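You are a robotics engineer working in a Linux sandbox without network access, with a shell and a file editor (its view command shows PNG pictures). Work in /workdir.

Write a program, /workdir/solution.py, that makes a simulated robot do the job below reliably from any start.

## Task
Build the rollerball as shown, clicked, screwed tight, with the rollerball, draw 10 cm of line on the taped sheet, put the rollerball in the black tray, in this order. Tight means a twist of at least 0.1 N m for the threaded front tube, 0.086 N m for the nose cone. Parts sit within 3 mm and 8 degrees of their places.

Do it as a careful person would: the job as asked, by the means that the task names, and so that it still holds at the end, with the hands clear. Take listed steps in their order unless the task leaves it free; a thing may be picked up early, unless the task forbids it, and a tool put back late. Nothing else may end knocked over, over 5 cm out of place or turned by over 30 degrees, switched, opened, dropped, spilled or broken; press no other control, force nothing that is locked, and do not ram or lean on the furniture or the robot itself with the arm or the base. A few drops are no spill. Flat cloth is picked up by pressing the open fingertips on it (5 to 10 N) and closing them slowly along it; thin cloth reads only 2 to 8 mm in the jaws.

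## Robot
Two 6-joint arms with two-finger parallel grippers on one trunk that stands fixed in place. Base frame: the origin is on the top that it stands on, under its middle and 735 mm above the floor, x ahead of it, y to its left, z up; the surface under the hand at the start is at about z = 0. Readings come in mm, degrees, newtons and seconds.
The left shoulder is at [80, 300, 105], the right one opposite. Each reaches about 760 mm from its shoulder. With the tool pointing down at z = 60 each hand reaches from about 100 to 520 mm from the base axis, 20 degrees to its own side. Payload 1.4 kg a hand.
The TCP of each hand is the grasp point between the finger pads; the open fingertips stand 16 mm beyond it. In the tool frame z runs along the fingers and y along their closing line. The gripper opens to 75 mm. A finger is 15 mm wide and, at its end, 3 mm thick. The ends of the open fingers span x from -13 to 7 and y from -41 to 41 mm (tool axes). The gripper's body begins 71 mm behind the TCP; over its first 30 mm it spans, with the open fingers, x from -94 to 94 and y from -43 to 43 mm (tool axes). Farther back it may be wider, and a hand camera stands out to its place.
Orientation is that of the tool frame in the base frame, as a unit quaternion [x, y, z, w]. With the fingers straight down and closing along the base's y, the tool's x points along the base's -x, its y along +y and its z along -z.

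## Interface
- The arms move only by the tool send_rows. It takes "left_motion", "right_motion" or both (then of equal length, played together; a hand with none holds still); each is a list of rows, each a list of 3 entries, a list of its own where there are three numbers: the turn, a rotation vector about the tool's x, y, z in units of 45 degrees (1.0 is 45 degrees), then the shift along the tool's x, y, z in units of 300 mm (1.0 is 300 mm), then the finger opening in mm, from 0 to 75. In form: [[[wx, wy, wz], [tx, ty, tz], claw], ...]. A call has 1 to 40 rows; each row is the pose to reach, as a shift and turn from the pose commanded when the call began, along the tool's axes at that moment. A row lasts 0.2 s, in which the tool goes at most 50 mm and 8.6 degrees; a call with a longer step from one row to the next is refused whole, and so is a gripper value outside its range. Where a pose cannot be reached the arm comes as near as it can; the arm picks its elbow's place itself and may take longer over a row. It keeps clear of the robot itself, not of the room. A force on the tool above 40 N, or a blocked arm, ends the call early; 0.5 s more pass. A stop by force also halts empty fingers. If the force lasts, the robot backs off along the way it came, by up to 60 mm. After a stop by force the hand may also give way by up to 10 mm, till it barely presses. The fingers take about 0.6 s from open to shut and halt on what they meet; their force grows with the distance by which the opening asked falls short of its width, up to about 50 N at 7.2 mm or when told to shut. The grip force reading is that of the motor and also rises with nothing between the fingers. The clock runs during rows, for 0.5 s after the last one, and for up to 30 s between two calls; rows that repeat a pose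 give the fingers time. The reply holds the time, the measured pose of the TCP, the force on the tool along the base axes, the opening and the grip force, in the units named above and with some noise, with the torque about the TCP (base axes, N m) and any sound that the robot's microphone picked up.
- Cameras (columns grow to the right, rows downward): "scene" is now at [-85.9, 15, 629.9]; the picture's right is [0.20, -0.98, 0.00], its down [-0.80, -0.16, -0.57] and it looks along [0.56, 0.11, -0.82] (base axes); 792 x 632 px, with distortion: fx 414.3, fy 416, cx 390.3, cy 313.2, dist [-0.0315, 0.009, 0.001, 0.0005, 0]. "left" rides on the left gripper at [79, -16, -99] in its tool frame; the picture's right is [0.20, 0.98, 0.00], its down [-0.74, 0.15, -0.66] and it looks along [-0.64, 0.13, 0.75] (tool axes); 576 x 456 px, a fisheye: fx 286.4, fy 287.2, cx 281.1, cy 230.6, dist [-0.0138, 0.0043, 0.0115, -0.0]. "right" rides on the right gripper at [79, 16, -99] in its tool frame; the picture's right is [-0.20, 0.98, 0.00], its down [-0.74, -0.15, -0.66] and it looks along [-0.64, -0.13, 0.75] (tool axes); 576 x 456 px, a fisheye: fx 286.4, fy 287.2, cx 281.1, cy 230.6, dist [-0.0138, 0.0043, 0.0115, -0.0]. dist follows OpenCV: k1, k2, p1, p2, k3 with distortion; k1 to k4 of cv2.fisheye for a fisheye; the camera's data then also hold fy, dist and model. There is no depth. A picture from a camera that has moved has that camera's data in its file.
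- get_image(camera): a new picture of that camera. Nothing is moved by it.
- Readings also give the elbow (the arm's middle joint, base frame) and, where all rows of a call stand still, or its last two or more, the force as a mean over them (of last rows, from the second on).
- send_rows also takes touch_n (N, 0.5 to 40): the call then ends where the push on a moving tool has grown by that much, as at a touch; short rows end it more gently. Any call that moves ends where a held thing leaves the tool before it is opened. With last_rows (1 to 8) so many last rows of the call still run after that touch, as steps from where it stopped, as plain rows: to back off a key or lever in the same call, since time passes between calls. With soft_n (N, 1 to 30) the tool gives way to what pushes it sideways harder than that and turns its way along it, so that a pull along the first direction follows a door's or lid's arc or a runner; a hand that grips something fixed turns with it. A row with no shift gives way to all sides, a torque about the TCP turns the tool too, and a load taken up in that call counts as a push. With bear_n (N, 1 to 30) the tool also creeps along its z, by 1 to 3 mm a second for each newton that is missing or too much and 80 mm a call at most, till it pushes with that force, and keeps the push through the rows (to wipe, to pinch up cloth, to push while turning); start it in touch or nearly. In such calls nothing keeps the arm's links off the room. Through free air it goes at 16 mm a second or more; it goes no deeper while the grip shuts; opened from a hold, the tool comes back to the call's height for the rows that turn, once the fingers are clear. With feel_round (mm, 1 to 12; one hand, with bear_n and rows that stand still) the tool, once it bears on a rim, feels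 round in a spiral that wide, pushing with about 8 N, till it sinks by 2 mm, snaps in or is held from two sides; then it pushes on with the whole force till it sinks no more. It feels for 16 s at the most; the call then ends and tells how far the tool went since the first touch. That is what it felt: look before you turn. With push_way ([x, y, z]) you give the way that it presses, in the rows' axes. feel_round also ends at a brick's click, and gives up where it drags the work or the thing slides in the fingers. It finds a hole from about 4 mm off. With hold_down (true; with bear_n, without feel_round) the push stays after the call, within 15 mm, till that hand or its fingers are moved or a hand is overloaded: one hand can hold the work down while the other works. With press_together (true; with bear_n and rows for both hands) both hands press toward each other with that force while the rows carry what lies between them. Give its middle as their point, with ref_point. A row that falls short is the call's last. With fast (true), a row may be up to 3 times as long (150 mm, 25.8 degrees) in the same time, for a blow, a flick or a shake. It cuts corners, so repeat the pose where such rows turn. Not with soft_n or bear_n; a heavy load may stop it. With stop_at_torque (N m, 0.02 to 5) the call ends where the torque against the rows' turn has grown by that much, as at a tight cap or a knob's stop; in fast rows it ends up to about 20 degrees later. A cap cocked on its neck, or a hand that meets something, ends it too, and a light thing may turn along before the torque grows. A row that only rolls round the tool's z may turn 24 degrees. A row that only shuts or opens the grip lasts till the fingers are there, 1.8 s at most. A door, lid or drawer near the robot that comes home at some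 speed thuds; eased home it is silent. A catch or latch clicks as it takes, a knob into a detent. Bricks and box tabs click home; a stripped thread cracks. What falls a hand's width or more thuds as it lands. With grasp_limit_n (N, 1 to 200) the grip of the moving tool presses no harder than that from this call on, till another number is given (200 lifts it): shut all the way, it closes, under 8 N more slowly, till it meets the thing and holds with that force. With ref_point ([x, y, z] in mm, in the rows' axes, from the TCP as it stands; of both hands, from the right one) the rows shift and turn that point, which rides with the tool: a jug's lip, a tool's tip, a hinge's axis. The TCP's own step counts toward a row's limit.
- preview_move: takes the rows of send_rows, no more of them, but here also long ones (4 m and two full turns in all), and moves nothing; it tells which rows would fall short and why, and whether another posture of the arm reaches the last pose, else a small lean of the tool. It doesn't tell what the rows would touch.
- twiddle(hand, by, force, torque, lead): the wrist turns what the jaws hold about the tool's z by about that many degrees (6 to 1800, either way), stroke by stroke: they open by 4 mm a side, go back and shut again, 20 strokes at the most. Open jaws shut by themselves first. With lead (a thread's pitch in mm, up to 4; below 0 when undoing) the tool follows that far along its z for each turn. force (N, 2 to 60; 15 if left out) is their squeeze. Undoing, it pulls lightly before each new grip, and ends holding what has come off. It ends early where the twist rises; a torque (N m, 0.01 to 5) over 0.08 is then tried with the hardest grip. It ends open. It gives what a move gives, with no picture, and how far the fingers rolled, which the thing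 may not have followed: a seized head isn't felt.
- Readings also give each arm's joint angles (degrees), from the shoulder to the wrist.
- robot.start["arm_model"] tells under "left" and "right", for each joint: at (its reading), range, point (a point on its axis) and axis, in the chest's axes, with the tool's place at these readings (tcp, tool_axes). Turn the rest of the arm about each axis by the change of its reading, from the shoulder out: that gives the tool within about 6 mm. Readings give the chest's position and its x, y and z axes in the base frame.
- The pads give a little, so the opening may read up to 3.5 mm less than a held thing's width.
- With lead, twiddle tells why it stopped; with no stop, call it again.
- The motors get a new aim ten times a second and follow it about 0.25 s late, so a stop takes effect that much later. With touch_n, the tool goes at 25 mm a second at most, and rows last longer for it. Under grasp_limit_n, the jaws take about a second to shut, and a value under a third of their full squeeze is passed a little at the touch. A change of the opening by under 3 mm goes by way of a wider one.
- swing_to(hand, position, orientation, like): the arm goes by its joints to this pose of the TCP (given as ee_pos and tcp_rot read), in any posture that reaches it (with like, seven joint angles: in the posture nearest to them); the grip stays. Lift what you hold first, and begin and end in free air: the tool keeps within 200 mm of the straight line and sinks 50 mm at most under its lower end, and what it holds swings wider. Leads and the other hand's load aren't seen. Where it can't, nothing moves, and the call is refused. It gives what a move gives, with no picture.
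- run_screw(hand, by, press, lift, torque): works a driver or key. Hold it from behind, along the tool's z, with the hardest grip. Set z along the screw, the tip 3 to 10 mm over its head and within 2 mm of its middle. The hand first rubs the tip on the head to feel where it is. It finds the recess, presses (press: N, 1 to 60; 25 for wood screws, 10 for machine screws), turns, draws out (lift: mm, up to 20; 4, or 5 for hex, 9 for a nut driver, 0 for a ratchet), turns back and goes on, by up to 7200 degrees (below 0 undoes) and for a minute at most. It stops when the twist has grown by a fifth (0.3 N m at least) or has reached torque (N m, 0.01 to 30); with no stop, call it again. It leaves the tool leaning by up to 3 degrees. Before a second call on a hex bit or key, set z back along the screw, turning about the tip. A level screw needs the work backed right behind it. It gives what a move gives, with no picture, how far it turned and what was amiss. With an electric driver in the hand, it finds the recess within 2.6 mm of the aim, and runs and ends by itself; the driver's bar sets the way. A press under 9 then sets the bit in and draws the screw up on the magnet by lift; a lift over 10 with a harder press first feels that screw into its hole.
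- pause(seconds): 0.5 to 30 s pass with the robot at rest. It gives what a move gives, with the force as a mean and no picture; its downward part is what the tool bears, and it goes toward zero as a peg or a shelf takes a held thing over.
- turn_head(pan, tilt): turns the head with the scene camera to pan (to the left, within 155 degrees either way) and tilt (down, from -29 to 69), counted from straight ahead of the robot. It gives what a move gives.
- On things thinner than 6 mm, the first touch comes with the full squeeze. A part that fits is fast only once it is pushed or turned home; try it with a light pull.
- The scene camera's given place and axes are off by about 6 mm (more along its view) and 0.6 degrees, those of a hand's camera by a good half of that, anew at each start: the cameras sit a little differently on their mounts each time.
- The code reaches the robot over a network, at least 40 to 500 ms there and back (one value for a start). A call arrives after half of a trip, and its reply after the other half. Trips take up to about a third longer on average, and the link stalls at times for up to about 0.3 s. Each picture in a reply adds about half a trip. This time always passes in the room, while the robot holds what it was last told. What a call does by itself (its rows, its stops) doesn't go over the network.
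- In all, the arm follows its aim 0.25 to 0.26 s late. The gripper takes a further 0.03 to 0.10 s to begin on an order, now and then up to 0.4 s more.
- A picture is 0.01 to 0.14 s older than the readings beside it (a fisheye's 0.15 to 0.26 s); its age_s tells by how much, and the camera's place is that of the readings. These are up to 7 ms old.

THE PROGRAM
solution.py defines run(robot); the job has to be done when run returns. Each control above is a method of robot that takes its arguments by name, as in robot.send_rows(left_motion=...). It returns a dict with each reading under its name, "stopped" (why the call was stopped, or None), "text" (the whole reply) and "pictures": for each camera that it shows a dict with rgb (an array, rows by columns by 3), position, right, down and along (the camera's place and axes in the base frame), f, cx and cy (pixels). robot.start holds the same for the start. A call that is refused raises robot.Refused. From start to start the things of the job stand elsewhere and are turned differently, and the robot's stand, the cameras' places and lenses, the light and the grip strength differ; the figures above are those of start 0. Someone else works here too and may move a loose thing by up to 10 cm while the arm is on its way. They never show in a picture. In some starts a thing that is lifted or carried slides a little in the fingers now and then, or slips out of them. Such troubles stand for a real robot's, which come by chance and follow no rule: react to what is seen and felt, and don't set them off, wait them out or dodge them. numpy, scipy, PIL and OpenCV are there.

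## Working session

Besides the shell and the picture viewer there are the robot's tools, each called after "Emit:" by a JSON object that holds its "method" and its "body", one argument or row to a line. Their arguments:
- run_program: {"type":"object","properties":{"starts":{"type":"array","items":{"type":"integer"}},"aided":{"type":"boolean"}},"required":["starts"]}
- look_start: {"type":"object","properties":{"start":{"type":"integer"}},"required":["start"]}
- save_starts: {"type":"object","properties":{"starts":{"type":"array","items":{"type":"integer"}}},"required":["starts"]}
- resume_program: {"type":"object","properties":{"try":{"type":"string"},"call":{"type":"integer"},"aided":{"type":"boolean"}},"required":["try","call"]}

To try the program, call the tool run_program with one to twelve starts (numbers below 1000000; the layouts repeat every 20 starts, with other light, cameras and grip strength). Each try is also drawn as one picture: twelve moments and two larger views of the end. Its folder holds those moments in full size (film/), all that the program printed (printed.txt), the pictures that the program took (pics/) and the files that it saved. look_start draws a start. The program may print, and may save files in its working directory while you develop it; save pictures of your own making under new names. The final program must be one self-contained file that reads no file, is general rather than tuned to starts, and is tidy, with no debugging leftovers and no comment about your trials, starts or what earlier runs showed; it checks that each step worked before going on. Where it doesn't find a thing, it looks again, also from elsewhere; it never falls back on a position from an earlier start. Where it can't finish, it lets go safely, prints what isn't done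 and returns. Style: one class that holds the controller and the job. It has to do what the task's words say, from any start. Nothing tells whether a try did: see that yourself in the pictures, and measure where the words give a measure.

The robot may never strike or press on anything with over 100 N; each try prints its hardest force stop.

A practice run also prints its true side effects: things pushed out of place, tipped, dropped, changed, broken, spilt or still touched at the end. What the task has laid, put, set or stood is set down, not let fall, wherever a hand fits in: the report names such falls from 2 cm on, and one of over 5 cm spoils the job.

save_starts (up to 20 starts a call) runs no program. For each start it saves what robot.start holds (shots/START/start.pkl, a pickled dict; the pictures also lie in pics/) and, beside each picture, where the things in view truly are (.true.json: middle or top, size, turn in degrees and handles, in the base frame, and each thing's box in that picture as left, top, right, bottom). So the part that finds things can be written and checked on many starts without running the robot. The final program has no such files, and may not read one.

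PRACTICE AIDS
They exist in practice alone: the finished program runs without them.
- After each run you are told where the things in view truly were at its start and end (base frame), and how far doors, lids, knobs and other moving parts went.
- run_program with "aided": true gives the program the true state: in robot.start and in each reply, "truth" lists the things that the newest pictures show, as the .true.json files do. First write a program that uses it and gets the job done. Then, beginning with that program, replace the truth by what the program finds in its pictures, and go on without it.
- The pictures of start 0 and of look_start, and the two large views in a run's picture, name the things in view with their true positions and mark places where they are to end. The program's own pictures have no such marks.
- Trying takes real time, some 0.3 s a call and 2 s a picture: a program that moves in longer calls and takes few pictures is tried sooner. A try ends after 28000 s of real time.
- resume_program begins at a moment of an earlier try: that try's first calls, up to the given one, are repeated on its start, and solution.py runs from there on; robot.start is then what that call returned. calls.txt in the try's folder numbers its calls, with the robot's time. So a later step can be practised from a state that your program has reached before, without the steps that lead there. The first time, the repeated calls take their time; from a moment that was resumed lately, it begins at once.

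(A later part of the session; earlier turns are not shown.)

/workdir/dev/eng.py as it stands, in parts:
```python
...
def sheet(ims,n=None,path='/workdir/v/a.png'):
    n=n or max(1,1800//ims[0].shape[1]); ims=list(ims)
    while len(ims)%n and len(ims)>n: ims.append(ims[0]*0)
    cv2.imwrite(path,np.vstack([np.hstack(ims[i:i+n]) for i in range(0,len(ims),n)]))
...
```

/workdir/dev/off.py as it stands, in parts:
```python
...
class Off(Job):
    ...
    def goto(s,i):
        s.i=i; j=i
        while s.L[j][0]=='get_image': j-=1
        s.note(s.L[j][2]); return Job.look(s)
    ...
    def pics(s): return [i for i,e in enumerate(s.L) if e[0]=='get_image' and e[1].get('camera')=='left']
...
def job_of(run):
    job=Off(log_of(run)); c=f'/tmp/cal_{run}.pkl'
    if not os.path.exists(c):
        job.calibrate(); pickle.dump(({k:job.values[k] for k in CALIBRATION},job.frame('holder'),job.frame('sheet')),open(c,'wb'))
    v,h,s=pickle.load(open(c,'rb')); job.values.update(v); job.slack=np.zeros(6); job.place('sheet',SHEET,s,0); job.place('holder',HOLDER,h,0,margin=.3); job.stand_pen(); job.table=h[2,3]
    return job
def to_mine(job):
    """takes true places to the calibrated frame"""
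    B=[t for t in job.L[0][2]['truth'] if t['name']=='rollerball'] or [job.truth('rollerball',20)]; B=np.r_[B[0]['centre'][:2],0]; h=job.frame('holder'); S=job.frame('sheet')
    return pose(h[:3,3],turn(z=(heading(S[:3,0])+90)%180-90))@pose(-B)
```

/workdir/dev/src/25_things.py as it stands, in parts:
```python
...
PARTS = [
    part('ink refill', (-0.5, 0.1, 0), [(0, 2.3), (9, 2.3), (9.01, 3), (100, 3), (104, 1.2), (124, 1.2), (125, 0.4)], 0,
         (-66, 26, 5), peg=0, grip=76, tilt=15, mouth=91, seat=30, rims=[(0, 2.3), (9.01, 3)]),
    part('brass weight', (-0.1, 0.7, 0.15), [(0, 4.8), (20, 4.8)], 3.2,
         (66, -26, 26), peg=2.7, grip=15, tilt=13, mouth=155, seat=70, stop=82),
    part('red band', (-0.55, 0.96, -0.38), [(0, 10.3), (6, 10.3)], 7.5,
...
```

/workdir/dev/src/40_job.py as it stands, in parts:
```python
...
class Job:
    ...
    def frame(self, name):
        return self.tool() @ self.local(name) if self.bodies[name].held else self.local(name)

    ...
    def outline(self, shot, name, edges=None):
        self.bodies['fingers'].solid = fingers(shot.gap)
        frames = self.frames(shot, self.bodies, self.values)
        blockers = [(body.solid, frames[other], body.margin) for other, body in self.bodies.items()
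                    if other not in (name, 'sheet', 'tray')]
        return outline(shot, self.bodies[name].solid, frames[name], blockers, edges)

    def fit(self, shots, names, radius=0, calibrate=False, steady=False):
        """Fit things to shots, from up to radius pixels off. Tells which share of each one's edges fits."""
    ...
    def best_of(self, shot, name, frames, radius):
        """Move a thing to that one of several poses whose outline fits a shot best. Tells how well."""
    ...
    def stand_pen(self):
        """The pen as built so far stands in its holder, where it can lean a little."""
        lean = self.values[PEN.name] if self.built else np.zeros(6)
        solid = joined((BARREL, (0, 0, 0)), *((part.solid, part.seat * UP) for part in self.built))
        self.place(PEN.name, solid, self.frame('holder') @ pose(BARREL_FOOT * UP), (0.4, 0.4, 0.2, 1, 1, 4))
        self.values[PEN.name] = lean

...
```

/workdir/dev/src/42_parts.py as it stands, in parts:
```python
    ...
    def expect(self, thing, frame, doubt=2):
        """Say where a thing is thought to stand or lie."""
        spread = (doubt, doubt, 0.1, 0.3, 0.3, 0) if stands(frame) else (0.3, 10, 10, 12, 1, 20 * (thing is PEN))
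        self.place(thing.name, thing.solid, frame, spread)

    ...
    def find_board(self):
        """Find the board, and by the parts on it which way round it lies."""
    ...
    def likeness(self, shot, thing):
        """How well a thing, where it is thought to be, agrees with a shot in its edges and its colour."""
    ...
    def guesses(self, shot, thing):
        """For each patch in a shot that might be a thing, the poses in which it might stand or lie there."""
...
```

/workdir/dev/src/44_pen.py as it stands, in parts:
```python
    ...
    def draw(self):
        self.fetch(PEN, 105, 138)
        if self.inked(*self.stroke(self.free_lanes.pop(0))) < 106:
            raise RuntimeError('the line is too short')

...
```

```bash
cd /workdir/dev; cat src/42_parts.py
```

```text
    # ------------------------------------------------------------ finding the loose things

    def set_board(self, frame):
        """Say where the board is. What is on it goes along."""
        riders = [name for name, body in self.bodies.items()
                  if not body.held and self.ground(self.frame(name)[:3, 3]) > self.table]
        change = frame @ inverse(self.bodies['board'].anchor)
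        for name in riders:
            self.bodies[name].anchor = change @ self.bodies[name].anchor
        self.place('board', BOARD, frame, 0)

    def ground(self, point):
        """The height of what a thing at this point rests on."""
        board = self.bodies['board'].anchor
        on_board = (np.abs(carry(inverse(board), point)[:2]) < np.array(BOARD_SIZE[:2]) / 2).all()
        return board[2, 3] + BOARD_SIZE[2] if on_board else self.table

    def set_out(self, board):
        """Take the parts that are still to be fitted to stand at their places on the board."""
        self.place('board', BOARD, board, 0)
        self.place('pegs', PEGS, board, 0, margin=0)
        for part in PARTS[len(self.built):]:
            self.expect(part, board @ pose(part.place))

    def expect(self, thing, frame, doubt=2):
        """Say where a thing is thought to stand or lie."""
        spread = (doubt, doubt, 0.1, 0.3, 0.3, 0) if stands(frame) else (0.3, 10, 10, 12, 1, 20 * (thing is PEN))
        self.place(thing.name, thing.solid, frame, spread)

    def lying(self, thing, point, yaw):
        """The pose of a thing that lies with its grip over a point and its top towards yaw."""
        frame = pose(rotation=turn(z=yaw) @ turn(y=thing.rest)) @ pose(-thing.grip * UP)
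        return shifted(frame, (point[0], point[1], self.ground(point) - carry(frame, thing.side)[:, 2].min()))

    def find_board(self):
        """Find the board, and by the parts on it which way round it lies."""
        around = np.array([(30, 170), (100, 170), (-40, 170), (60, 60), (-60, 60)])
        for shot in self.lookouts(self.frame('holder')[:2, 3] + around):
            frame = self.spot_rectangle(shot, BOARD_SIZE, lambda tone: np.clip(tone.warm, 0, 0.5), 480)
            if frame is None:
                continue
            self.set_out(frame)
            self.place('board', BOARD, self.frame('board'), (20, 20, 2, 0.4, 0.4, 6))
            if self.fit([shot], ['board'], radius=14)['board'] < 0.4:
                continue
            ways, scores = [self.frame('board') @ pose(rotation=turn(z=yaw)) for yaw in (0, 180)], []
            names = ['pegs'] + [part.name for part in PARTS[len(self.built):]]
            for way in ways:
                self.set_out(way)
                scores.append(sum(match(shot, self.outline(shot, name), 3)[1] for name in names))
            self.set_out(ways[np.argmax(scores)])
            return
        raise RuntimeError('the board with the parts was not found')

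    def sight(self, thing, radius):
        """Measure from close by where a thing is, from up to radius pixels off."""
        shot, frame = self.look(), self.frame(thing.name)
        if thing is PEN and stands(frame):
            shares = self.fit([shot], ['holder', PEN.name], radius=8)
        elif self.ground(frame[:3, 3]) > self.table:
            self.place('board', BOARD, self.frame('board'), (4, 4, 2, 0.4, 0.4, 1.5))
            if self.fit([shot], ['board'], radius=14)['board'] < 0.35:
                raise RuntimeError('the board is not where it was')
            self.set_board(self.frame('board'))
            self.expect(thing, self.frame(thing.name))
            shares = self.fit([shot], ['board', thing.name], radius=5 if stands(frame) else radius)
        else:
            self.expect(thing, frame)
            shares = self.fit([shot], [thing.name], radius=radius)
        if shares[thing.name] < 0.28:
            raise RuntimeError(f'the {thing.name} is not where it was expected')

    def likeness(self, shot, thing):
        """How well a thing, where it is thought to be, agrees with a shot in its edges and its colour."""
        skin = self.outline(shot, thing.name, thing.skin).pixels
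        if len(skin) < 6:
            return 0.0
        tone = tones(np.median(sample(shot.image, skin), 0), self.table_colour)
        strange = length((np.array([tone.light, tone.warm, tone.green]) - thing.colour) / (0.5, 0.3, 0.12))
        return match(shot, self.outline(shot, thing.name), 1)[1] - 0.15 * max(strange - 1, 0)

    def guesses(self, shot, thing):
        """For each patch in a shot that might be a thing, the poses in which it might stand or lie there."""
        covers = set(self.bodies) - {thing.name, 'sheet', 'board', 'tray'}
        grid, tone, shown = self.from_above(shot, 8, 1.5, covers)
        eye = self.camera(shot, self.values)[:3, 3]
        for patch in patches(tone, shown & (length(grid[..., :2] - self.arm.points[0, :2]) < 500)):
            middle = grid[patch].mean(0)
            axis = np.linalg.eigh(np.cov(grid[patch].T))[1][:, -1]
            extent, size = np.ptp(grid[patch] @ axis), np.hypot(thing.height, 2 * thing.radius)
            if not 0.3 * size < extent < 1.6 * size + 20:
                continue
            raised = middle + (eye - middle) * BOARD_SIZE[2] / (eye - middle)[2]
            point = raised if self.ground(raised) > self.table else middle
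            yaws = heading(axis) + (np.array([0, -3, 3, 180, 177, 183]) if size > 50 else np.arange(0, 360, 24))
            frames = [self.lying(thing, point + turn(z=yaw)[:, 0] * (thing.grip - thing.height / 2), yaw) for yaw in yaws]
            yield frames + [pose((*point[:2], self.ground(point)))] * (size < 100)

    def search(self, thing):
        """Look all over the table for a thing that is not where it was expected."""
        last = self.frame(thing.name)[:3, 3]
        self.misses.append(last)
        self.find_board()
        places = self.frame('holder')[:2, 3] + np.array([(x, y) for x in (-50, 30, 110) for y in (-130, -30, 70, 170)])
        places = places[length(places - self.arm.points[0, :2]) > 190]
        best, found = 0.25, None
        for shot in self.lookouts(places[np.argsort(length(places - last[:2]))]):
            for frames in self.guesses(shot, thing):
                self.expect(thing, frames[0])
                self.best_of(shot, thing.name, frames, 12)
                self.expect(thing, self.frame(thing.name), doubt=10)
                self.fit([shot], [thing.name], radius=12, steady=True)
                frame = self.frame(thing.name)
                score = self.likeness(shot, thing) - 0.1 * sum(length(frame[:3, 3] - miss) < 6 for miss in self.misses)
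                print('   guess', frame[:3, 3].round(), round(frame[2, 2], 1), round(bearing(frame)), round(score, 2))
                if score > best:
                    best, found = score, frame
            if best > 0.45:
                break
        self.expect(thing, pose(last) if found is None else found, doubt=5)
        if found is None:
            raise RuntimeError(f'the {thing.name} was not found')

    # ------------------------------------------------------------ picking up and laying down

    def holds(self, thing):
        return self.opening == 0 and 1.4 * thing.radius - 1 < self.gap < 2 * thing.radius + 1.5

    def pitch(self, thing):
        """By how much the tool is tilted to the thing it holds: 0 is from its top, 90 from its side."""
        axis = self.local(thing.name)[:3, 2]
        return np.degrees(np.arctan2(-axis[0], -axis[2]))

    def grasp(self, thing, way, frame=None):
        """The tool's pose that grips a thing at a yaw to its bearing and a tilt, just off the ground."""
        frame = self.frame(thing.name) if frame is None else frame
        from_above = stands(frame) and thing is not PEN
        point = carry(frame, (thing.grip if from_above else max(thing.grip, 7)) * UP)
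        goal = pose(point, pointing(bearing(frame) + way[0], way[1])) @ pose(-TIPS if from_above else -PADS)
        lowest = carry(goal, [(6.5, 0, 15), (-4.4, 0, 16)])[:, 2].min()
        return shifted(goal, max(0, self.ground(point) + 1.3 - lowest) * UP)

    def lying_ways(self, thing):
        """The grips on a lying thing that serve: to draw with the pen, to hold a part upright."""
        return [(0, 30)] if thing is PEN else [(0, -35), (0, -30), (0, -24)]

    def ways(self, thing):
        """The ways to grip a thing where it is, the best first."""
        frame = self.frame(thing.name)
        azimuth = self.azimuth(frame[:3, 3])
        if not stands(frame):
            return self.lying_ways(thing) + [(yaw, tilt) for tilt in (0, 15, -15, 30) for yaw in (0, 180)]
        if thing is PEN:
            return sorted(((yaw, 55) for yaw in range(0, 360, 60)),
                          key=lambda way: abs(wrapped(bearing(frame) + way[0] - azimuth - 25)))
        tilts = {0, 5, thing.tilt} | ({22, 30, 40, 50} if thing.grip > 10 else set())
        ways = sorted(((yaw, tilt) for yaw in range(-70, 71, 10) for tilt in tilts),
                      key=lambda way: abs(way[0]) + 4 * abs(way[1] - thing.tilt) * (1 + (way[1] < thing.tilt)))
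        return [(min(azimuth, 0) + yaw - bearing(frame), tilt) for yaw, tilt in ways]

    def pick(self, thing):
        """Come down over a thing, measuring its place on the way, grip it and lift it."""
        standing = stands(self.frame(thing.name))

        def hover(way):
            if standing:
                return shifted(self.grasp(thing, way), (thing.height - thing.grip + 15) * UP)
            return shifted(self.grasp(thing, (way[0], 0)), 60 * UP)

        self.rise()
        self.opening = 2 * thing.radius + (16 if standing and thing is not PEN else 22)
        way = self.choose(self.ways(thing), lambda way: [self.grasp(thing, way)], [thing.name])
        self.fly(hover(way))
        self.sight(thing, 25)
        if not standing:
            self.travel(shifted(self.grasp(thing, way), 30 * UP))
        self.move(shifted(self.grasp(thing, way), 4 * UP))
        self.sight(thing, 6)
        self.settle(shifted(self.grasp(thing, way), 4 * UP))
        self.lower(self.grasp(thing, way), touch=4)
        if self.reply['left_contact_force'][2] > 6:
            self.move(shifted(self.tool(), self.reply['left_contact_force'][2] / 6 * UP))
        self.set_fingers(0)
        if not self.holds(thing):
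            raise RuntimeError(f'the fingers missed the {thing.name}')
        self.take(thing)
        self.move(shifted(self.tool(), (40 if thing is PEN else 25) * UP), stride=10)

    def take(self, thing):
        """The fingers have shut on a thing, which centres it between them."""
        held = inverse(self.tool()) @ self.frame(thing.name)
        pitch = np.degrees(np.arctan2(-held[0, 2], -held[2, 2]))
        grip = carry(held, thing.grip * UP) * [1, 0, 1]
        self.place(thing.name, thing.solid, pose(grip, turn(y=180 + pitch)) @ pose(-thing.grip * UP),
                   (1, 0.3, 0.7, 0.7, 2, 0), held=True)

    def watch(self, thing, others=()):
        """Measure how a held thing sits in the fingers, and where other things are."""
        if not self.holds(thing):
            raise RuntimeError(f'the {thing.name} slipped from the fingers')
        return self.fit([self.look()], [*others, thing.name], radius=6)

    def carrying(self, thing, along, point, yaw, lean=0):
        """The tool's pose that brings a spot on a held thing's axis to a point, leaning towards yaw."""
        return pose(point, turn(z=yaw) @ turn(y=lean)) @ pose(-along * UP) @ inverse(self.local(thing.name))

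    def lay(self, thing):
        """Lay a held thing on the sheet, turned so that it can be gripped in a way that serves."""
        self.watch(thing)
        point = self.frame('sheet')[:3, 3] + (10, 15, 0)
        flipped = self.pitch(thing) < 0

        def laying(yaw, above):
            spot = carry(self.lying(thing, point, yaw), thing.grip * UP) + above * UP
            return self.carrying(thing, thing.grip, spot, yaw + 180 * flipped, -thing.rest if flipped else thing.rest)

        yaw = self.choose(
            self.azimuth(point) + np.array([-90, -80, -100, -70, 90, 80, 100, 70]),
            lambda yaw: (laying(yaw, 1), laying(yaw, 50),
                         self.grasp(thing, self.lying_ways(thing)[0], self.lying(thing, point, yaw))))
        self.fly(laying(yaw, 50))
        self.lower(laying(yaw, -4), touch=4, stage=30)
        left = self.frame(thing.name)
        self.set_fingers(2 * thing.radius + 11)
        self.expect(thing, self.lying(thing, carry(left, thing.grip * UP), heading(left[:3, 2])))
        self.move(shifted(self.tool(), 25 * UP))

    def fetch(self, thing, least, most):
        """Get a thing into the hand at a pitch within limits; if need be, lay it down and grip it anew."""
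        for _ in range(3):
            if not self.holds(thing):
                self.pick(thing)
            if thing is PEN:
                self.headroom = 75
            if least < self.pitch(thing) < most:
                return
            self.lay(thing)
        raise RuntimeError(f'the {thing.name} could not be gripped in a way that serves')

    # ------------------------------------------------------------ building

    def pen_top(self):
        return max([BARREL_LENGTH] + [part.seat + part.height for part in self.built])

    def on_pen(self, part):
        """Where a part's lower end is in the pen's frame."""
        return carry(inverse(self.frame(PEN.name)), self.frame(part.name)[:3, 3])

    def over_pen(self, part, height, yaw, off=(0, 0)):
        """The tool's pose that holds a part upright with its lower end on the pen's axis, or a little off it."""
        on_pen = min(height, self.pen_top())
        point = carry(self.frame(PEN.name), on_pen * UP) + turn(z=yaw) @ (*off, height - on_pen)
        return self.carrying(part, 0, point, yaw)

    def foot(self, part):
        return self.local(part.name)[:3, 3]

    def aim(self, part, height, yaw, off):
        """Bring a held part's lower end over the pen, until the camera shows it there."""
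        for _ in range(4):
            self.settle(self.leaning(self.over_pen(part, height, yaw, off), self.foot(part)))
            self.watch(part, ['sheet', 'holder', PEN.name])
            wrong = self.frame(part.name)[:3, 3] - carry(self.over_pen(part, height, yaw, off), self.foot(part))
            if length(wrong[:2]) < 0.8 and wrong[2] > -3:
                return

    def put_on(self, part):
        """Lower a held part into its place on the pen and let go of it."""
        top = self.pen_top()
        yaw = self.choose(
            self.azimuth(self.frame(PEN.name)[:3, 3]) + np.array([0, 20, -20, 40, -40, 60, -60, 80, -80]),
            lambda yaw: (self.over_pen(part, part.stop, yaw), self.leaning(self.over_pen(part, top + 12, yaw))), [PEN.name])
        self.rise()
        self.travel(self.leaning(self.over_pen(part, top + 12, yaw), self.foot(part)))
        for off in ((0, 0), (0, 0), (1.5, 0), (-1.5, 0), (0, 1.2), (0, -1.2), (3, 0), (-3, 0)):
            if self.on_pen(part)[2] > top - 3:
                self.aim(part, top + 4, yaw, off)
                self.lower(self.over_pen(part, min(part.mouth + 5, top + 4), yaw, off), self.foot(part), stage=30)
            if part.mouth < top and part.mouth - 3 < self.on_pen(part)[2] < top - 3:
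                self.aim(part, part.mouth + 3, yaw, off)
            self.sounds = ''
            self.lower(self.over_pen(part, part.stop - 2, yaw, off), self.foot(part))
            if part is REFILL and 'snap' not in self.sounds and self.on_pen(part)[2] < part.mouth - 10:
                self.lower(self.over_pen(part, part.stop - 8, yaw), self.foot(part), touch=14)
            self.watch(part, ['sheet', 'holder', PEN.name])
            print(' ', part.name[-5:], (self.on_pen(part) - part.stop * UP).round(1), self.values[part.name].round(1), self.gap)
            if 'snap' in self.sounds if part is REFILL else self.on_pen(part)[2] < part.stop + 2.5:
                self.set_fingers(2 * part.radius + 14)
                self.place(part.name, part.solid, self.frame(PEN.name) @ pose((part.seat + part.turns) * UP), 0)
                return
            self.move(shifted(self.tool(), 5 * UP))
        raise RuntimeError(f'the {part.name} did not go on')

    def twist(self, angle, lead=0.0, **options):
        """Turn the hand clockwise about the upright through the fingertips. Tells if it was stopped."""
        tool = self.tool()
        tips = carry(tool, TIPS[2] * UP)
        return self.send([shifted(turned(tool, turn(z=-done), tips), -lead * done / 360 * UP)
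                          for done in np.linspace(0, angle, int(angle / 8) + 2)[1:]], **options)

    def upright_over(self, part, height, yaw):
        """The tool's pose, along the pen's axis, that grips a part whose lower end is at a height."""
        point = carry(self.frame('holder'), (BARREL_FOOT + height + part.grip) * UP)
        return self.leaning(pose(point, pointing(yaw, 0)) @ pose(-TIPS[2] * UP))

    def regrip(self, part, height, force):
        """Let go of a part on the pen, turn the wrist back and take hold of it again."""
        self.set_fingers(2 * part.radius + 14)
        back = (self.joints[5] - 100) * 1.1
        self.command([[[0, 0, angle / 45], [0, 0, 0], self.opening]
                      for angle in np.linspace(0, back, int(abs(back) / 23) + 2)[1:]])
        self.settle(self.upright_over(part, height, heading(self.tool()[:3, 1]) - 90), 1)
        self.set_fingers(0, force)
        if not self.holds(part):
            raise RuntimeError(f'the fingers missed the {part.name} on the pen')

    def screw(self, part):
        """Run a part down its thread with a light grip, then twist it tight with a hard one."""
        goal = self.upright_over(part, part.stop, self.azimuth(self.frame('holder')[:3, 3]))
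        if length(angles(goal @ inverse(self.tool()))) > 25:
            self.fly(goal)
        self.move(goal)
        done, stopped = 0, False
        while not (stopped and done > 360 * (part.turns - 1.5)):
            if done > 360 * (part.turns + 3):
                raise RuntimeError(f'the thread of the {part.name} did not take')
            self.regrip(part, part.seat + max(part.turns - done / 360, 0), 25)
            before = heading(self.tool()[:3, 1])
            stopped = self.twist(225, lead=1, stop_at_torque=0.1)
            done += max((before - heading(self.tool()[:3, 1]) + 20) % 360 - 20, 90)
        self.regrip(part, part.seat, 200)
        twists = [0]
        while np.mean(twists[-2:]) < TIGHT:
            if len(twists) > 30:
                raise RuntimeError(f'the {part.name} did not get tight')
            self.twist(6)
            twists.append(self.reply['left_moment'][2])
        print('  tight', round(done), twists)
        self.set_fingers(2 * part.radius + 14)

    def fit_part(self, part):
        off = self.on_pen(part)
        if self.holds(part) or length(off[:2]) > 3:
            self.fetch(part, -10, 85)
            self.put_on(part)
        if part.turns:
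            self.screw(part)
        del self.bodies[part.name]
        self.built.append(part)
        self.stand_pen()
```

```bash
cd /workdir/dev; cat src/44_pen.py src/49_run.py; echo ------; cat hook.py; echo -----; cat mk.sh; echo ----; cat off.py; echo ----; cat t7.py; echo ----; cat sim.py
```

```text
    # ------------------------------------------------------------ using the pen

    def stroke(self, side):
        """Draw a line along the sheet, so far beside its middle. Tells where it begins and ends."""
        self.watch(PEN)
        sheet = self.frame('sheet')
        along = sheet[:3, 0] * np.sign(sheet[0, 0])
        start, end = (sheet[:3, 3] + way * STROKE / 2 * along + side * np.cross(UP, along) for way in (-1, 1))

        def writing(option):
            return [self.carrying(PEN, PEN_LENGTH, point, self.azimuth(sheet[:3, 3]) - option[1], option[0])
                    for point in (start + 35 * UP, start, end)]

        hover, first, _ = writing(self.choose([(lean, yaw) for lean in (172, 165, 158) for yaw in (105, 112, 98)], writing))
        self.rise()
        self.travel(hover)
        self.lower(shifted(first, -15 * UP), touch=3, stage=25)
        tool = self.tool()
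        print('  touch', carry(self.frame(PEN.name), PEN_LENGTH * UP) - start, self.reply['left_contact_force'])
        self.send([shifted(tool, (end - start) * k) for k in np.linspace(0, 1, 26)[1:]],
                  bear_n=3, push_way=(self.read[:3, :3].T @ -UP).tolist())
        print('  drawn', carry(self.frame(PEN.name), PEN_LENGTH * UP) - end, self.reply['left_contact_force'])
        self.move(shifted(self.tool(), 30 * UP))
        return start, end

    def inked(self, start, end):
        """How much of a line shows between two points of the sheet, seen from one side or both."""
        along = unit(end - start)
        across = np.cross(UP, along)
        grid = (start + end) / 2 + np.arange(-80, 80, 0.5)[:, None, None] * along + np.arange(-13, 13, 0.25)[:, None] * across
        ink = np.zeros(80, bool)
        for side in (70, -70):
            self.travel(self.leaning(pose(start + 80 * along + side * across + 115 * UP, pointing(heading(along), 0))))
            shot = self.look()
            self.fit([shot], ['sheet'], radius=8)
            pixels = to_pixels(shot.lens, carry(inverse(self.camera(shot, self.values)), grid))
            strip = sample(shot.image, pixels).mean(2).reshape(80, 4, -1).mean(1)
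            valley = np.minimum(strip[:, :-20], strip[:, 20:]) - strip[:, 10:-10]
            print('  valley', valley.max(1).astype(int)[::2])
            ink |= valley.max(1) > 0.1 * np.median(strip)
            if 2 * ink.sum() >= 106:
                break
        print('line', 2 * ink.sum())
        return 2 * ink.sum()

    def draw(self):
        self.fetch(PEN, 105, 138)
        if self.inked(*self.stroke(self.free_lanes.pop(0))) < 106:
            raise RuntimeError('the line is too short')

    def find_tray(self):
        around = np.array([(120, 0), (120, -110), (110, 80), (50, -60)])
        for shot in self.lookouts(self.frame('holder')[:2, 3] + around):
            frame = self.spot_rectangle(shot, (*TRAY_SIZE[:2], 8), lambda tone: np.clip(-tone.light, 0, 0.8))
            if frame is not None:
                self.place('tray', TRAY, shifted(frame, self.table * UP), (20, 20, 1, 0.3, 0.3, 5))
                if self.fit([shot], ['tray'], radius=12)['tray'] > 0.4:
                    return
        raise RuntimeError('the black tray was not found')

    def put_away(self):
        """Lay the pen along the middle of the tray."""
        def laying(yaw, height):
            tray = self.frame('tray')
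            return self.carrying(PEN, PEN_LENGTH / 2, tray[:3, 3] + height * UP, heading(tray[:3, 0]) + yaw, 90)

        self.fetch(PEN, 80, 138)
        self.find_tray()
        print('  tray', self.frame('tray')[:3, 3])
        yaws = (0, 180) if self.frame('tray')[1, 0] < 0 else (180, 0)
        yaw = self.choose(yaws, lambda yaw: (laying(yaw, 14), laying(yaw, 45)), ['tray'])
        self.fly(laying(yaw, 45))
        if self.watch(PEN, ['tray'])['tray'] < 0.35:
            raise RuntimeError('the tray is not where it was')
        print('  tray', self.frame('tray')[:3, 3])
        self.settle(laying(yaw, 32))
        self.lower(laying(yaw, 11), touch=4, stage=25)
        print('  in tray', carry(self.frame(PEN.name), PEN.height / 2 * UP))
        left = self.frame(PEN.name)
        self.set_fingers(28)
        self.expect(PEN, left)
        self.move(self.leaning(shifted(self.tool(), 80 * UP)))
        self.fit([self.look()], ['tray', PEN.name], radius=20)

    def run(self):
        self.calibrate()
        self.find_board()
        for part in PARTS:
            self.fit_part(part)
        self.free_lanes = [0, -25, 25, -45, 45]
        self.draw()
        self.put_away()


def run(robot):
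    Job(robot).run()
------


# ================= dev hooks
import pickle, sys, os, time, traceback
np.set_printoptions(precision=2, suppress=True, linewidth=200)
class Tap:
    def __init__(s, r): s.r=r; s.log=[('start',{},r.start)]; s.start=r.start; s.Refused=r.Refused; s.truth={t['name']:t for t in r.start.get('truth',[])}
    def __getattr__(s, name):
        def f(**kw):
            rep=getattr(s.r,name)(**kw); s.log.append((name,kw,rep))
            if name=='get_image': s.truth.update({t['name']:t for t in rep.get('truth',[])})
            return rep
        return f
def overlay(job, shot, names, tag):
    im=(255*(shot.image[...,::-1]/255)**0.75).astype(np.uint8); k=2
    im=cv2.resize(im,None,fx=k,fy=k,interpolation=cv2.INTER_CUBIC)
    for n in names:
        for u in job.outline(shot,n).pixels:
            x,y=np.int32(((u+.5)*k-.5).round()); im[y,x]=(255,0,255) if n not in ('sheet','holder','rollerball','board','tray','fingers') else (0,0,255) if n!='rollerball' else (0,255,255)
    im=np.ascontiguousarray(im[::-1,::-1]); cv2.putText(im,tag,(300,900),0,0.6,(0,255,255),1)
    job.nfit=getattr(job,'nfit',0)+1; cv2.imwrite(f'fit_{job.nfit:03d}.jpg',im,[1,92])
class Dev(Job):
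    def fit(self, shots, names, *a, **kw):
        r=Job.fit(self,shots,names,*a,**kw)
        if len(shots)==1:
            tag=' '.join(f'{n.split()[-1]} {v:.2f}' for n,v in r.items()); overlay(self,shots[-1],names,tag)
            if min(r.values())<0.4: print(f'  fit{self.nfit} c{len(self.robot.log)-1}',tag,'slack',self.slack)
        return r
    def calibrate(self):
        Job.calibrate(self)
        print('slack rms',np.sqrt(np.mean([v**2 for k,v in self.values.items() if not isinstance(k,str)],0)))
        if 0: print('CAL',*(self.values[k] for k in CALIBRATION),'holder',self.frame('holder')[:3,3],angles(self.frame('holder'))[2].round(1),'sheet',self.frame('sheet')[:3,3])
def run(robot):
    tap=Tap(robot); job=Dev(tap)
    t0=time.time(); out=sys.stdout; sys.stdout=open('out.txt','w') if type(robot).__name__!='R' else out
    try: MAIN(job)
    except RuntimeError as e:
        print('GAVE UP c',len(tap.log),e,traceback.extract_tb(e.__traceback__)[-2].name,'gap',job.gap)
        if type(robot).__name__!='R':
            tap.get_image(camera='scene')
            if job.gap<2 or job.opening:
                job.opening=75.; b=job.frame('holder')[:2,3]
                for s in job.lookouts(b+[(20,170),(20,60),(90,100),(-50,100),(20,-80)]): pass
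    finally:
        print('calls',len(tap.log),'pics',sum(e[0]=='get_image' for e in tap.log),'t',job.reply['time'],'cpu',round(time.process_time()),'real',round(time.time()-t0))
        if sys.stdout is not out:
            sys.stdout.close(); sys.stdout=out; print(*[l[:700] for l in open('out.txt').read().split('\n') if l.startswith(('GAVE','calls','line','NOTE'))],sep='\n')
        if type(robot).__name__!='R': pickle.dump(tap.log,open('log.pkl','wb'))
MAIN=lambda job: job.run()
-----
#!/bin/bash
# dev build: sources + hooks (+ extra files)
cd /workdir/dev; cat src/*.py hook.py "$@" > /workdir/solution.py
----
"""offline access to logged runs: job_of(run) is calibrated from the log; shot_of(job,i) is the picture of call i"""
import glob,pickle,os,sys,numpy as np
exec(compile(''.join(open(f).read() for f in sorted(glob.glob('/workdir/dev/src/*.py'))),'src','exec'))
from eng import draw,sheet
np.set_printoptions(precision=2,suppress=True,linewidth=200)
def log_of(run): return pickle.load(open(glob.glob(f'/workdir/runs/{run}')[0]+'/log.pkl','rb'))
class Off(Job):
    def __init__(s,L):
        s.L=L; s.i=0; Job.__init__(s,Record(start=L[0][2],get_image=lambda camera:s.L[s.i][2]))
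    def goto(s,i):
        s.i=i; j=i
        while s.L[j][0]=='get_image': j-=1
        s.note(s.L[j][2]); return Job.look(s)
    def look(s):
        i=s.i+1
        while s.L[i][0]!='get_image': i+=1
        return s.goto(i)
    def travel(s,*a): pass
    rise=travel
    def pics(s): return [i for i,e in enumerate(s.L) if e[0]=='get_image' and e[1].get('camera')=='left']
    def truth(s,name,i=None):
        for e in s.L[(i or s.i)::-1]:
            for t in e[2].get('truth',[]):
                if name in t['name']: return t
def job_of(run):
    job=Off(log_of(run)); c=f'/tmp/cal_{run}.pkl'
    if not os.path.exists(c):
        job.calibrate(); pickle.dump(({k:job.values[k] for k in CALIBRATION},job.frame('holder'),job.frame('sheet')),open(c,'wb'))
    v,h,s=pickle.load(open(c,'rb')); job.values.update(v); job.slack=np.zeros(6); job.place('sheet',SHEET,s,0); job.place('holder',HOLDER,h,0,margin=.3); job.stand_pen(); job.table=h[2,3]
    return job
def to_mine(job):
    """takes true places to the calibrated frame"""
    B=[t for t in job.L[0][2]['truth'] if t['name']=='rollerball'] or [job.truth('rollerball',20)]; B=np.r_[B[0]['centre'][:2],0]; h=job.frame('holder'); S=job.frame('sheet')
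    return pose(h[:3,3],turn(z=(heading(S[:3,0])+90)%180-90))@pose(-B)
----
from off import *
import off,time
def tryit(job,thing,i,c):
    shot=job.goto(i); job.fit([shot],['sheet','holder'],radius=14); R=[]
    for frames in job.guesses(shot,thing):
        job.expect(thing,frames[0]); job.best_of(shot,thing.name,frames,12); job.expect(thing,job.frame(thing.name),doubt=10); job.fit([shot],[thing.name],radius=12,steady=True)
        f=job.frame(thing.name); R.append((round(job.likeness(shot,thing),2),round(length(carry(f,thing.height/2*UP)-c)),'S' if stands(f) else round(bearing(f))))
    R.sort(key=lambda r:-r[0]); t=[r for r in R if r[1]<12]; w=[r for r in R if r[1]>=12]
    return f"n{len(R)} {t[0] if t else '-'} x{w[0][0] if w else ''}"
if __name__=='__main__':
  for s,thing,key,nb in eval(sys.argv[1]):
    job=job_of(f'029_start{s}'); P=job.pics(); job.i=P[9]; job.find_board(); M=to_mine(job); out=[]; t0=time.time()
    for p in PARTS[:nb]: del job.bodies[p.name]
    job.built=PARTS[:nb]; job.stand_pen()
    for i in P[-5:]:
        job.i=i; c=carry(M,job.truth(key)['centre']); c=c+[0,-32,0] if 0 else c
        if thing is PEN: c=carry(M,job.truth('front tube')['centre'])*.47+.53*c
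        out.append(tryit(job,thing,i,c))
    print(s,key,*out,round(time.time()-t0),sep=' | ')
----
"""kinematic dry run: no pictures, perfect knowledge; checks that every step finds a way and reports path clearance"""
import sys,glob,pickle,numpy as np
from k1 import truth
ns={}; exec(''.join(open(f).read() for f in sorted(glob.glob('src/*.py'))),ns); globals().update(ns); ns['print']=lambda *a:None
np.set_printoptions(precision=0,suppress=True)
class Rb: start=pickle.load(open('../shots/0/start.pkl','rb')); Refused=KeyError
class Sim(Job):
    def __init__(s,T):
        Job.__init__(s,Rb); s.table=0; s.cur=None; s.notes=[]; s.worst={}; s.T=T
        B=T['rollerball']['centre']; s.place('holder',HOLDER,pose((*B[:2],0)),0); s.place('sheet',SHEET,pose((B[0]+20,B[1]-135,0)),0); s.stand_pen()
        b=T['pen parts board']; s.set_out(pose((*b['centre'][:2],0),turn(z=b['yaw'])))
        c=T['nose cone']
        if c['tilt']>45: s.expect(PARTS[-1],s.lying(PARTS[-1],np.array(c['centre']),getattr(Sim,'yaw',43)))
    def command(s,rows,**o):
        if len(rows)>40: s.notes.append('ROWS')
        base=s.read
        for w,t,g in rows:
            goal=base@pose(np.array(t)*300,turn(*np.array(w)*45)); s.joints,short=joints_for(s.arm,goal,s.joints); s.read=forward(s.arm,s.joints)[0]
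            import inspect; fn=[f.function for f in inspect.stack(0)]; fn=[f for f in fn if f in('pick','put_on','screw','lay','stroke','inked','put_away','lookouts')][0]
            s.gap=g if g else 2*s.cur.radius-1
            P=s.posture; s.posture=lambda g:s.joints; op=s.opening; s.opening=s.gap
            r=s.room(s.read,[s.cur.name,'tray']+([PEN.name] if fn in('put_on','screw') else [])); s.posture=P; s.opening=op
            if s.bodies.get(s.cur.name) and s.bodies[s.cur.name].held and fn not in('pick',):
                e=carry(s.frame(s.cur.name),[(0,0,0),(0,0,s.cur.height)])[:,2].min()
                if e<-1 and 'touch_n' not in o and 'bear_n' not in o and 'grasp_limit_n' not in o: s.notes.append(f'LOW {fn}')
            k=(s.cur.name[-5:],fn)
            if 'touch_n' in o and fn in('lay','stroke','put_away'): continue
            if r<-4.5 and r<s.worst.get(k,0) and 'grasp_limit_n' not in o: s.worst[k]=round(r)
            if short>3: s.worst[k+('short',)]=max(round(short),s.worst.get(k+('short',),0))
        s.sounds='snap'; s.reply={'stopped':'x' if 'stop_at_torque' in o else None,'left_moment':[0,0,1],'left_contact_force':[0,0,0]}
    def look(s): return None
    def sight(s,*a): pass
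    def fit(s,shots,names,**k): return {n:1 for n in names}
    def inked(s,start,end):
        along=unit(end-start)
        for side in(70,-70): s.travel(s.leaning(pose(start+80*along+side*np.cross(UP,along)+115*UP,pointing(heading(along),0))))
        return 120
    def choose(s,options,plan,spared=()):
        options=list(options); o=Job.choose(s,options,plan,spared); r=min(s.room(g,spared) for g in plan(o)); i=[str(x) for x in options].index(str(o))
        import inspect
        if i or r<0: s.notes.append(f"{s.cur.name[-4:]}.{inspect.stack(0)[1].function}#{i}"+(f"t{o[1]}" if isinstance(o,tuple) else '')+(f"r{r:.0f}" if r<0 else ''))
        return o
    def find_tray(s):
        next(s.lookouts(s.frame('holder')[:2,3]+[(120,0)])); t=s.T['tray']; s.place('tray',TRAY,pose((*t['top'][:2],0),turn(z=t['yaw'])),0)
    def go(s):
        try:
            for p in PARTS: s.cur=p; s.fit_part(p)
            s.cur=PEN; s.free_lanes=[0]; s.draw(); s.put_away()
        except RuntimeError as e:
            import traceback; s.notes.append(f'FAIL {s.cur.name} {e} {[f.name for f in traceback.extract_tb(e.__traceback__)][1:]}')
if __name__=='__main__':
  for n in eval(sys.argv[1]):
    j=Sim(truth(n)); j.go(); print(n,*dict.fromkeys(j.notes),j.worst,flush=True)
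```

```bash
cd /workdir/dev; sed -i 's/yield frames + \[pose((\*point\[:2\], self.ground(point)))\] \* (size < 100)/yield frames + [pose((*point[:2], self.ground(point)))] * int(size < 100)/' src/42_parts.py; grep -n "size < 100" src/42_parts.py; (python3 t7.py "[(113,PARTS[6],'cone',0),(116,PARTS[6],'cone',6)]" & python3 t7.py "[(118,PARTS[5],'white',5),(119,PEN,'rollerball',7)]"; wait); ls ../runs | tail -20; cat t4.py; cat lg.py; cat fits.py; cat eng.py | head -40
```

```text
98:            yield frames + [pose((*point[:2], self.ground(point)))] * int(size < 100)
113 | cone | n6 - x0.5 | n13 (0.5, 8, 'S') x0.46 | n14 (0.4, 3, -129) x0.47 | n17 (0.46, 7, -132) x0.76 | n9 - x0.47 | 12
116 | cone | n16 - x0.48 | n10 (np.float64(0.28), 4, 'S') x0.46 | n11 (0.58, 4, 'S') x0.35 | n12 (0.35, 4, 'S') x0.42 | n12 (0.45, 4, 'S') x0.5 | 15
118 | white | n11 (0.83, 3, 'S') x0.26 | n11 (0.82, 3, 'S') x0.52 | n10 (0.83, 3, 'S') x0.47 | n10 (0.73, 3, 'S') x0.4 | n4 - x0.5 | 11
119 | rollerball | n7 - x-0.04 | n8 - x0.3 | n4 - x-0.19 | n8 - x0.31 | n9 - x-0.14 | 58
027_start19
027_start2
027_start3
027_start4
027_start7
028_start19
029_start100
029_start101
029_start102
029_start104
029_start105
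029_start107
029_start110
029_start112
029_start113
029_start116
029_start118
029_start119
030_start119
030_start219
from off import *
ims=[]
for run in sys.argv[1:]:
    job=job_of(run); job.bodies.pop('rollerball')
    P=[i for i in job.pics() if i>330 and job.L[i][2]['pictures']['left']['position'][2]>250]
    for i in P[:3]:
        shot=job.goto(i); t=job.truth('tray'); M=to_mine(job); c=carry(M,t.get('top',t.get('centre')))[:2]; t=dict(yaw=t['yaw']+heading(M[:3,0])); job.place(PEN.name,PEN.solid,pose(PADS,turn(y=300))@pose(-54*UP),0,held=True,margin=2)
        def err(f): 
            e=turn(z=-t['yaw'])@np.r_[f[:2,3]-c,0]; return f"{e[0]:5.1f}{e[1]:5.1f}{(heading(f[:3,0])-t['yaw']+90)%180-90:5.1f} |"
        out=[]
        f=job.spot_rectangle(shot,(245,55,12),lambda tone:np.clip(-tone.light,0,.8),560)
        if f is None: print(run,i,None); continue
        out.append(err(f))
        for size,z in (((245,55),16),((243,52),12),((241,50),10)):
            job.place('tray',prism(rectangle(size),0,z,step=3,inset=14),f,(4,4,.3,.1,.1,2)); sh=job.fit([shot],['tray'],radius=3)['tray']; out+=[f'{sh:.2f}',err(job.frame('tray'))]
        print(run[-3:],i,*out)
        job.place('tray',TRAY,pose((*c,job.table),turn(z=t['yaw'])),0); o=job.outline(shot,'tray').pixels
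        if i==P[0]: ims.append(draw(shot,[(o,(0,0,255))],o.mean(0),(220,90),4))
sheet(ims[:4],2)
import pickle,sys,glob,numpy as np
L=pickle.load(open(glob.glob(f'/workdir/runs/{sys.argv[1]}')[0]+'/log.pkl','rb')); keys=sys.argv[4:]
for i in range(int(sys.argv[2]),min(len(L),int(sys.argv[3]))):
    n,kw,r=L[i]
    if n=='send_rows': print(i,f"n{len(kw['left_motion'])}",*r['left_ee_pos'],'F',*r['left_contact_force'],'g',r['left_finger_gap'],*[k[:5] for k in kw if k!='left_motion'],'STOP' if r['stopped'] else '', *[l[:110] for l in r['text'].split('\n') if 'reach' in l or 'heard' in l or (l.startswith('stopped') and 'was asked' not in l and 'amount' not in l)])
    else: print(i,'img',*[(t['name'][-6:],*t['centre'],t['tilt'],t['yaw']) for t in r.get('truth',[]) if any(k in t['name'] for k in keys) and 'centre' in t])
"""python3 fits.py RUN|rp "[numbers]" [halfwidth [zoom [cy]]]"""
import sys,glob,cv2,numpy as np
d='/workdir/v/rp' if sys.argv[1]=='rp' else glob.glob(f'/workdir/runs/{sys.argv[1]}*')[0]
w=int(sys.argv[3]) if len(sys.argv)>3 else 0; k=float(sys.argv[4]) if len(sys.argv)>4 else (1 if w else .5); cy=int(sys.argv[5]) if len(sys.argv)>5 else 600
ims=[]
for i in eval(sys.argv[2]):
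    im=cv2.imread(f'{d}/fit_{i:03d}.jpg')
    if im is None: continue
    if w: y=min(cy-w,912-2*w); im=im[y:y+2*w,590-w:590+w]
    im=cv2.resize(im,None,fx=k,fy=k,interpolation=cv2.INTER_AREA if k<1 else cv2.INTER_NEAREST); cv2.putText(im,str(i),(4,18),0,.6,(0,255,255),2); ims.append(im)
n=max(1,1800//ims[0].shape[1])
while len(ims)%n and len(ims)>n: ims.append(ims[0]*0)
cv2.imwrite('/workdir/v/a.png',np.vstack([np.hstack(ims[i:i+n]) for i in range(0,len(ims),n)]))
import glob,pickle,json,sys,os
for f in sorted(glob.glob('/workdir/dev/src/[0-3]*.py')): exec(compile(open(f).read(),f,'exec'))
np.set_printoptions(precision=2,suppress=True,linewidth=200)
def mkshot(pic,st):
    read=pose(st['left_ee_pos'],Rotation.from_quat(st['left_tcp_rot']).as_matrix())
    return Record(lens=pic,image=pic['rgb'].astype(np.float32),maps=None,read=read,joints=np.array(st['left_joint angles'])[JOINTS],gap=st['left_finger_gap'],mount=inverse(read)@camera_of(pic))
def oldshots(run):
    L=pickle.load(open(glob.glob(f'/workdir/runs/{run}*')[0]+'/log.pkl','rb'))
    return [mkshot(e['rep']['pictures']['left'],e['state']) for e in L if e['what']=='img' and e['cam']=='left'],L[0]['rep']
def startshot(n):
    st=pickle.load(open(f'/workdir/shots/{n}/start.pkl','rb')); return mkshot(st['pictures']['left'],st)
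def draw(shot,sets,c=None,w=None,k=3,gam=0.7):
    im=(255*(shot.image[...,::-1]/255)**gam).astype(np.uint8); H,W=im.shape[:2]
    if c is None: x,y,w,h=0,0,W,H
    else:
        w,h=(2*w,2*w) if np.isscalar(w) else w; x,y=np.clip(np.int32(c)-[w//2,h//2],0,[W-w,H-h])
    im=cv2.resize(im[y:y+h,x:x+w],None,fx=k,fy=k,interpolation=cv2.INTER_CUBIC)
    for P,col in sets:
        for u in P: cv2.circle(im,np.int32(((u-[x,y]+.5)*k-.5).round()),1 if k>2 else 0,col,-1)
    return np.ascontiguousarray(im[::-1,::-1])
def sheet(ims,n=None,path='/workdir/v/a.png'):
    n=n or max(1,1800//ims[0].shape[1]); ims=list(ims)
    while len(ims)%n and len(ims)>n: ims.append(ims[0]*0)
    cv2.imwrite(path,np.vstack([np.hstack(ims[i:i+n]) for i in range(0,len(ims),n)]))
def plot(x,y,c=None,w=250,h=190,title=''):
    im=np.full((h,w,3),255,np.uint8); x=np.array(x,float); y=np.array(y,float)
    for i in range(len(x)): cv2.circle(im,(int(10+(w-20)*(x[i]-x.min())/(np.ptp(x)+1e-9)),int(h-15-(h-35)*(y[i]-y.min())/(np.ptp(y)+1e-9))),2,(0,0,220) if c is not None and c[i]>0 else (200,60,0),-1)
    cv2.putText(im,f'{title} y {y.min():.2f}..{y.max():.2f}',(3,12),0,.4,0); cv2.putText(im,f'x {x.min():.0f}..{x.max():.0f}',(3,h-3),0,.4,0); im[0]=im[:,0]=0
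    return im
```

```bash
cd /workdir/dev; cat > t8.py <<'EOF'
from off import *
import off,time
s,thing,key,nb=eval(sys.argv[1])
job=job_of(f'029_start{s}'); P=job.pics(); job.i=P[9]; job.find_board(); M=to_mine(job); ims=[]
for p in PARTS[:nb]: del job.bodies[p.name]
job.built=PARTS[:nb]; job.stand_pen()
for i in P[-5:][:4]:
    shot=job.goto(i); job.fit([shot],['sheet','holder'],radius=14); sets=[]; T=[]
    for frames in job.guesses(shot,thing):
        job.expect(thing,frames[0]); job.best_of(shot,thing.name,frames,12); job.expect(thing,job.frame(thing.name),doubt=10); job.fit([shot],[thing.name],radius=12,steady=True)
        l=job.likeness(shot,thing); o=job.outline(shot,thing.name).pixels
        if l>float(sys.argv[2]) and len(o): sets.append((o[::3],(0,0,255))); T.append((o.mean(0),l))
    im=draw(shot,sets,k=2)
    for c,l in T: cv2.putText(im,f'{l:.2f}',(int(im.shape[1]-2*c[0])+15,int(im.shape[0]-2*c[1])),0,.7,(0,255,255),2)
    ims.append(cv2.resize(im,None,fx=.75,fy=.75,interpolation=cv2.INTER_AREA))
sheet(ims,2)
EOF
python3 t8.py "(113,PARTS[6],'cone',0)" 0.3
```

```text
(no output)
```

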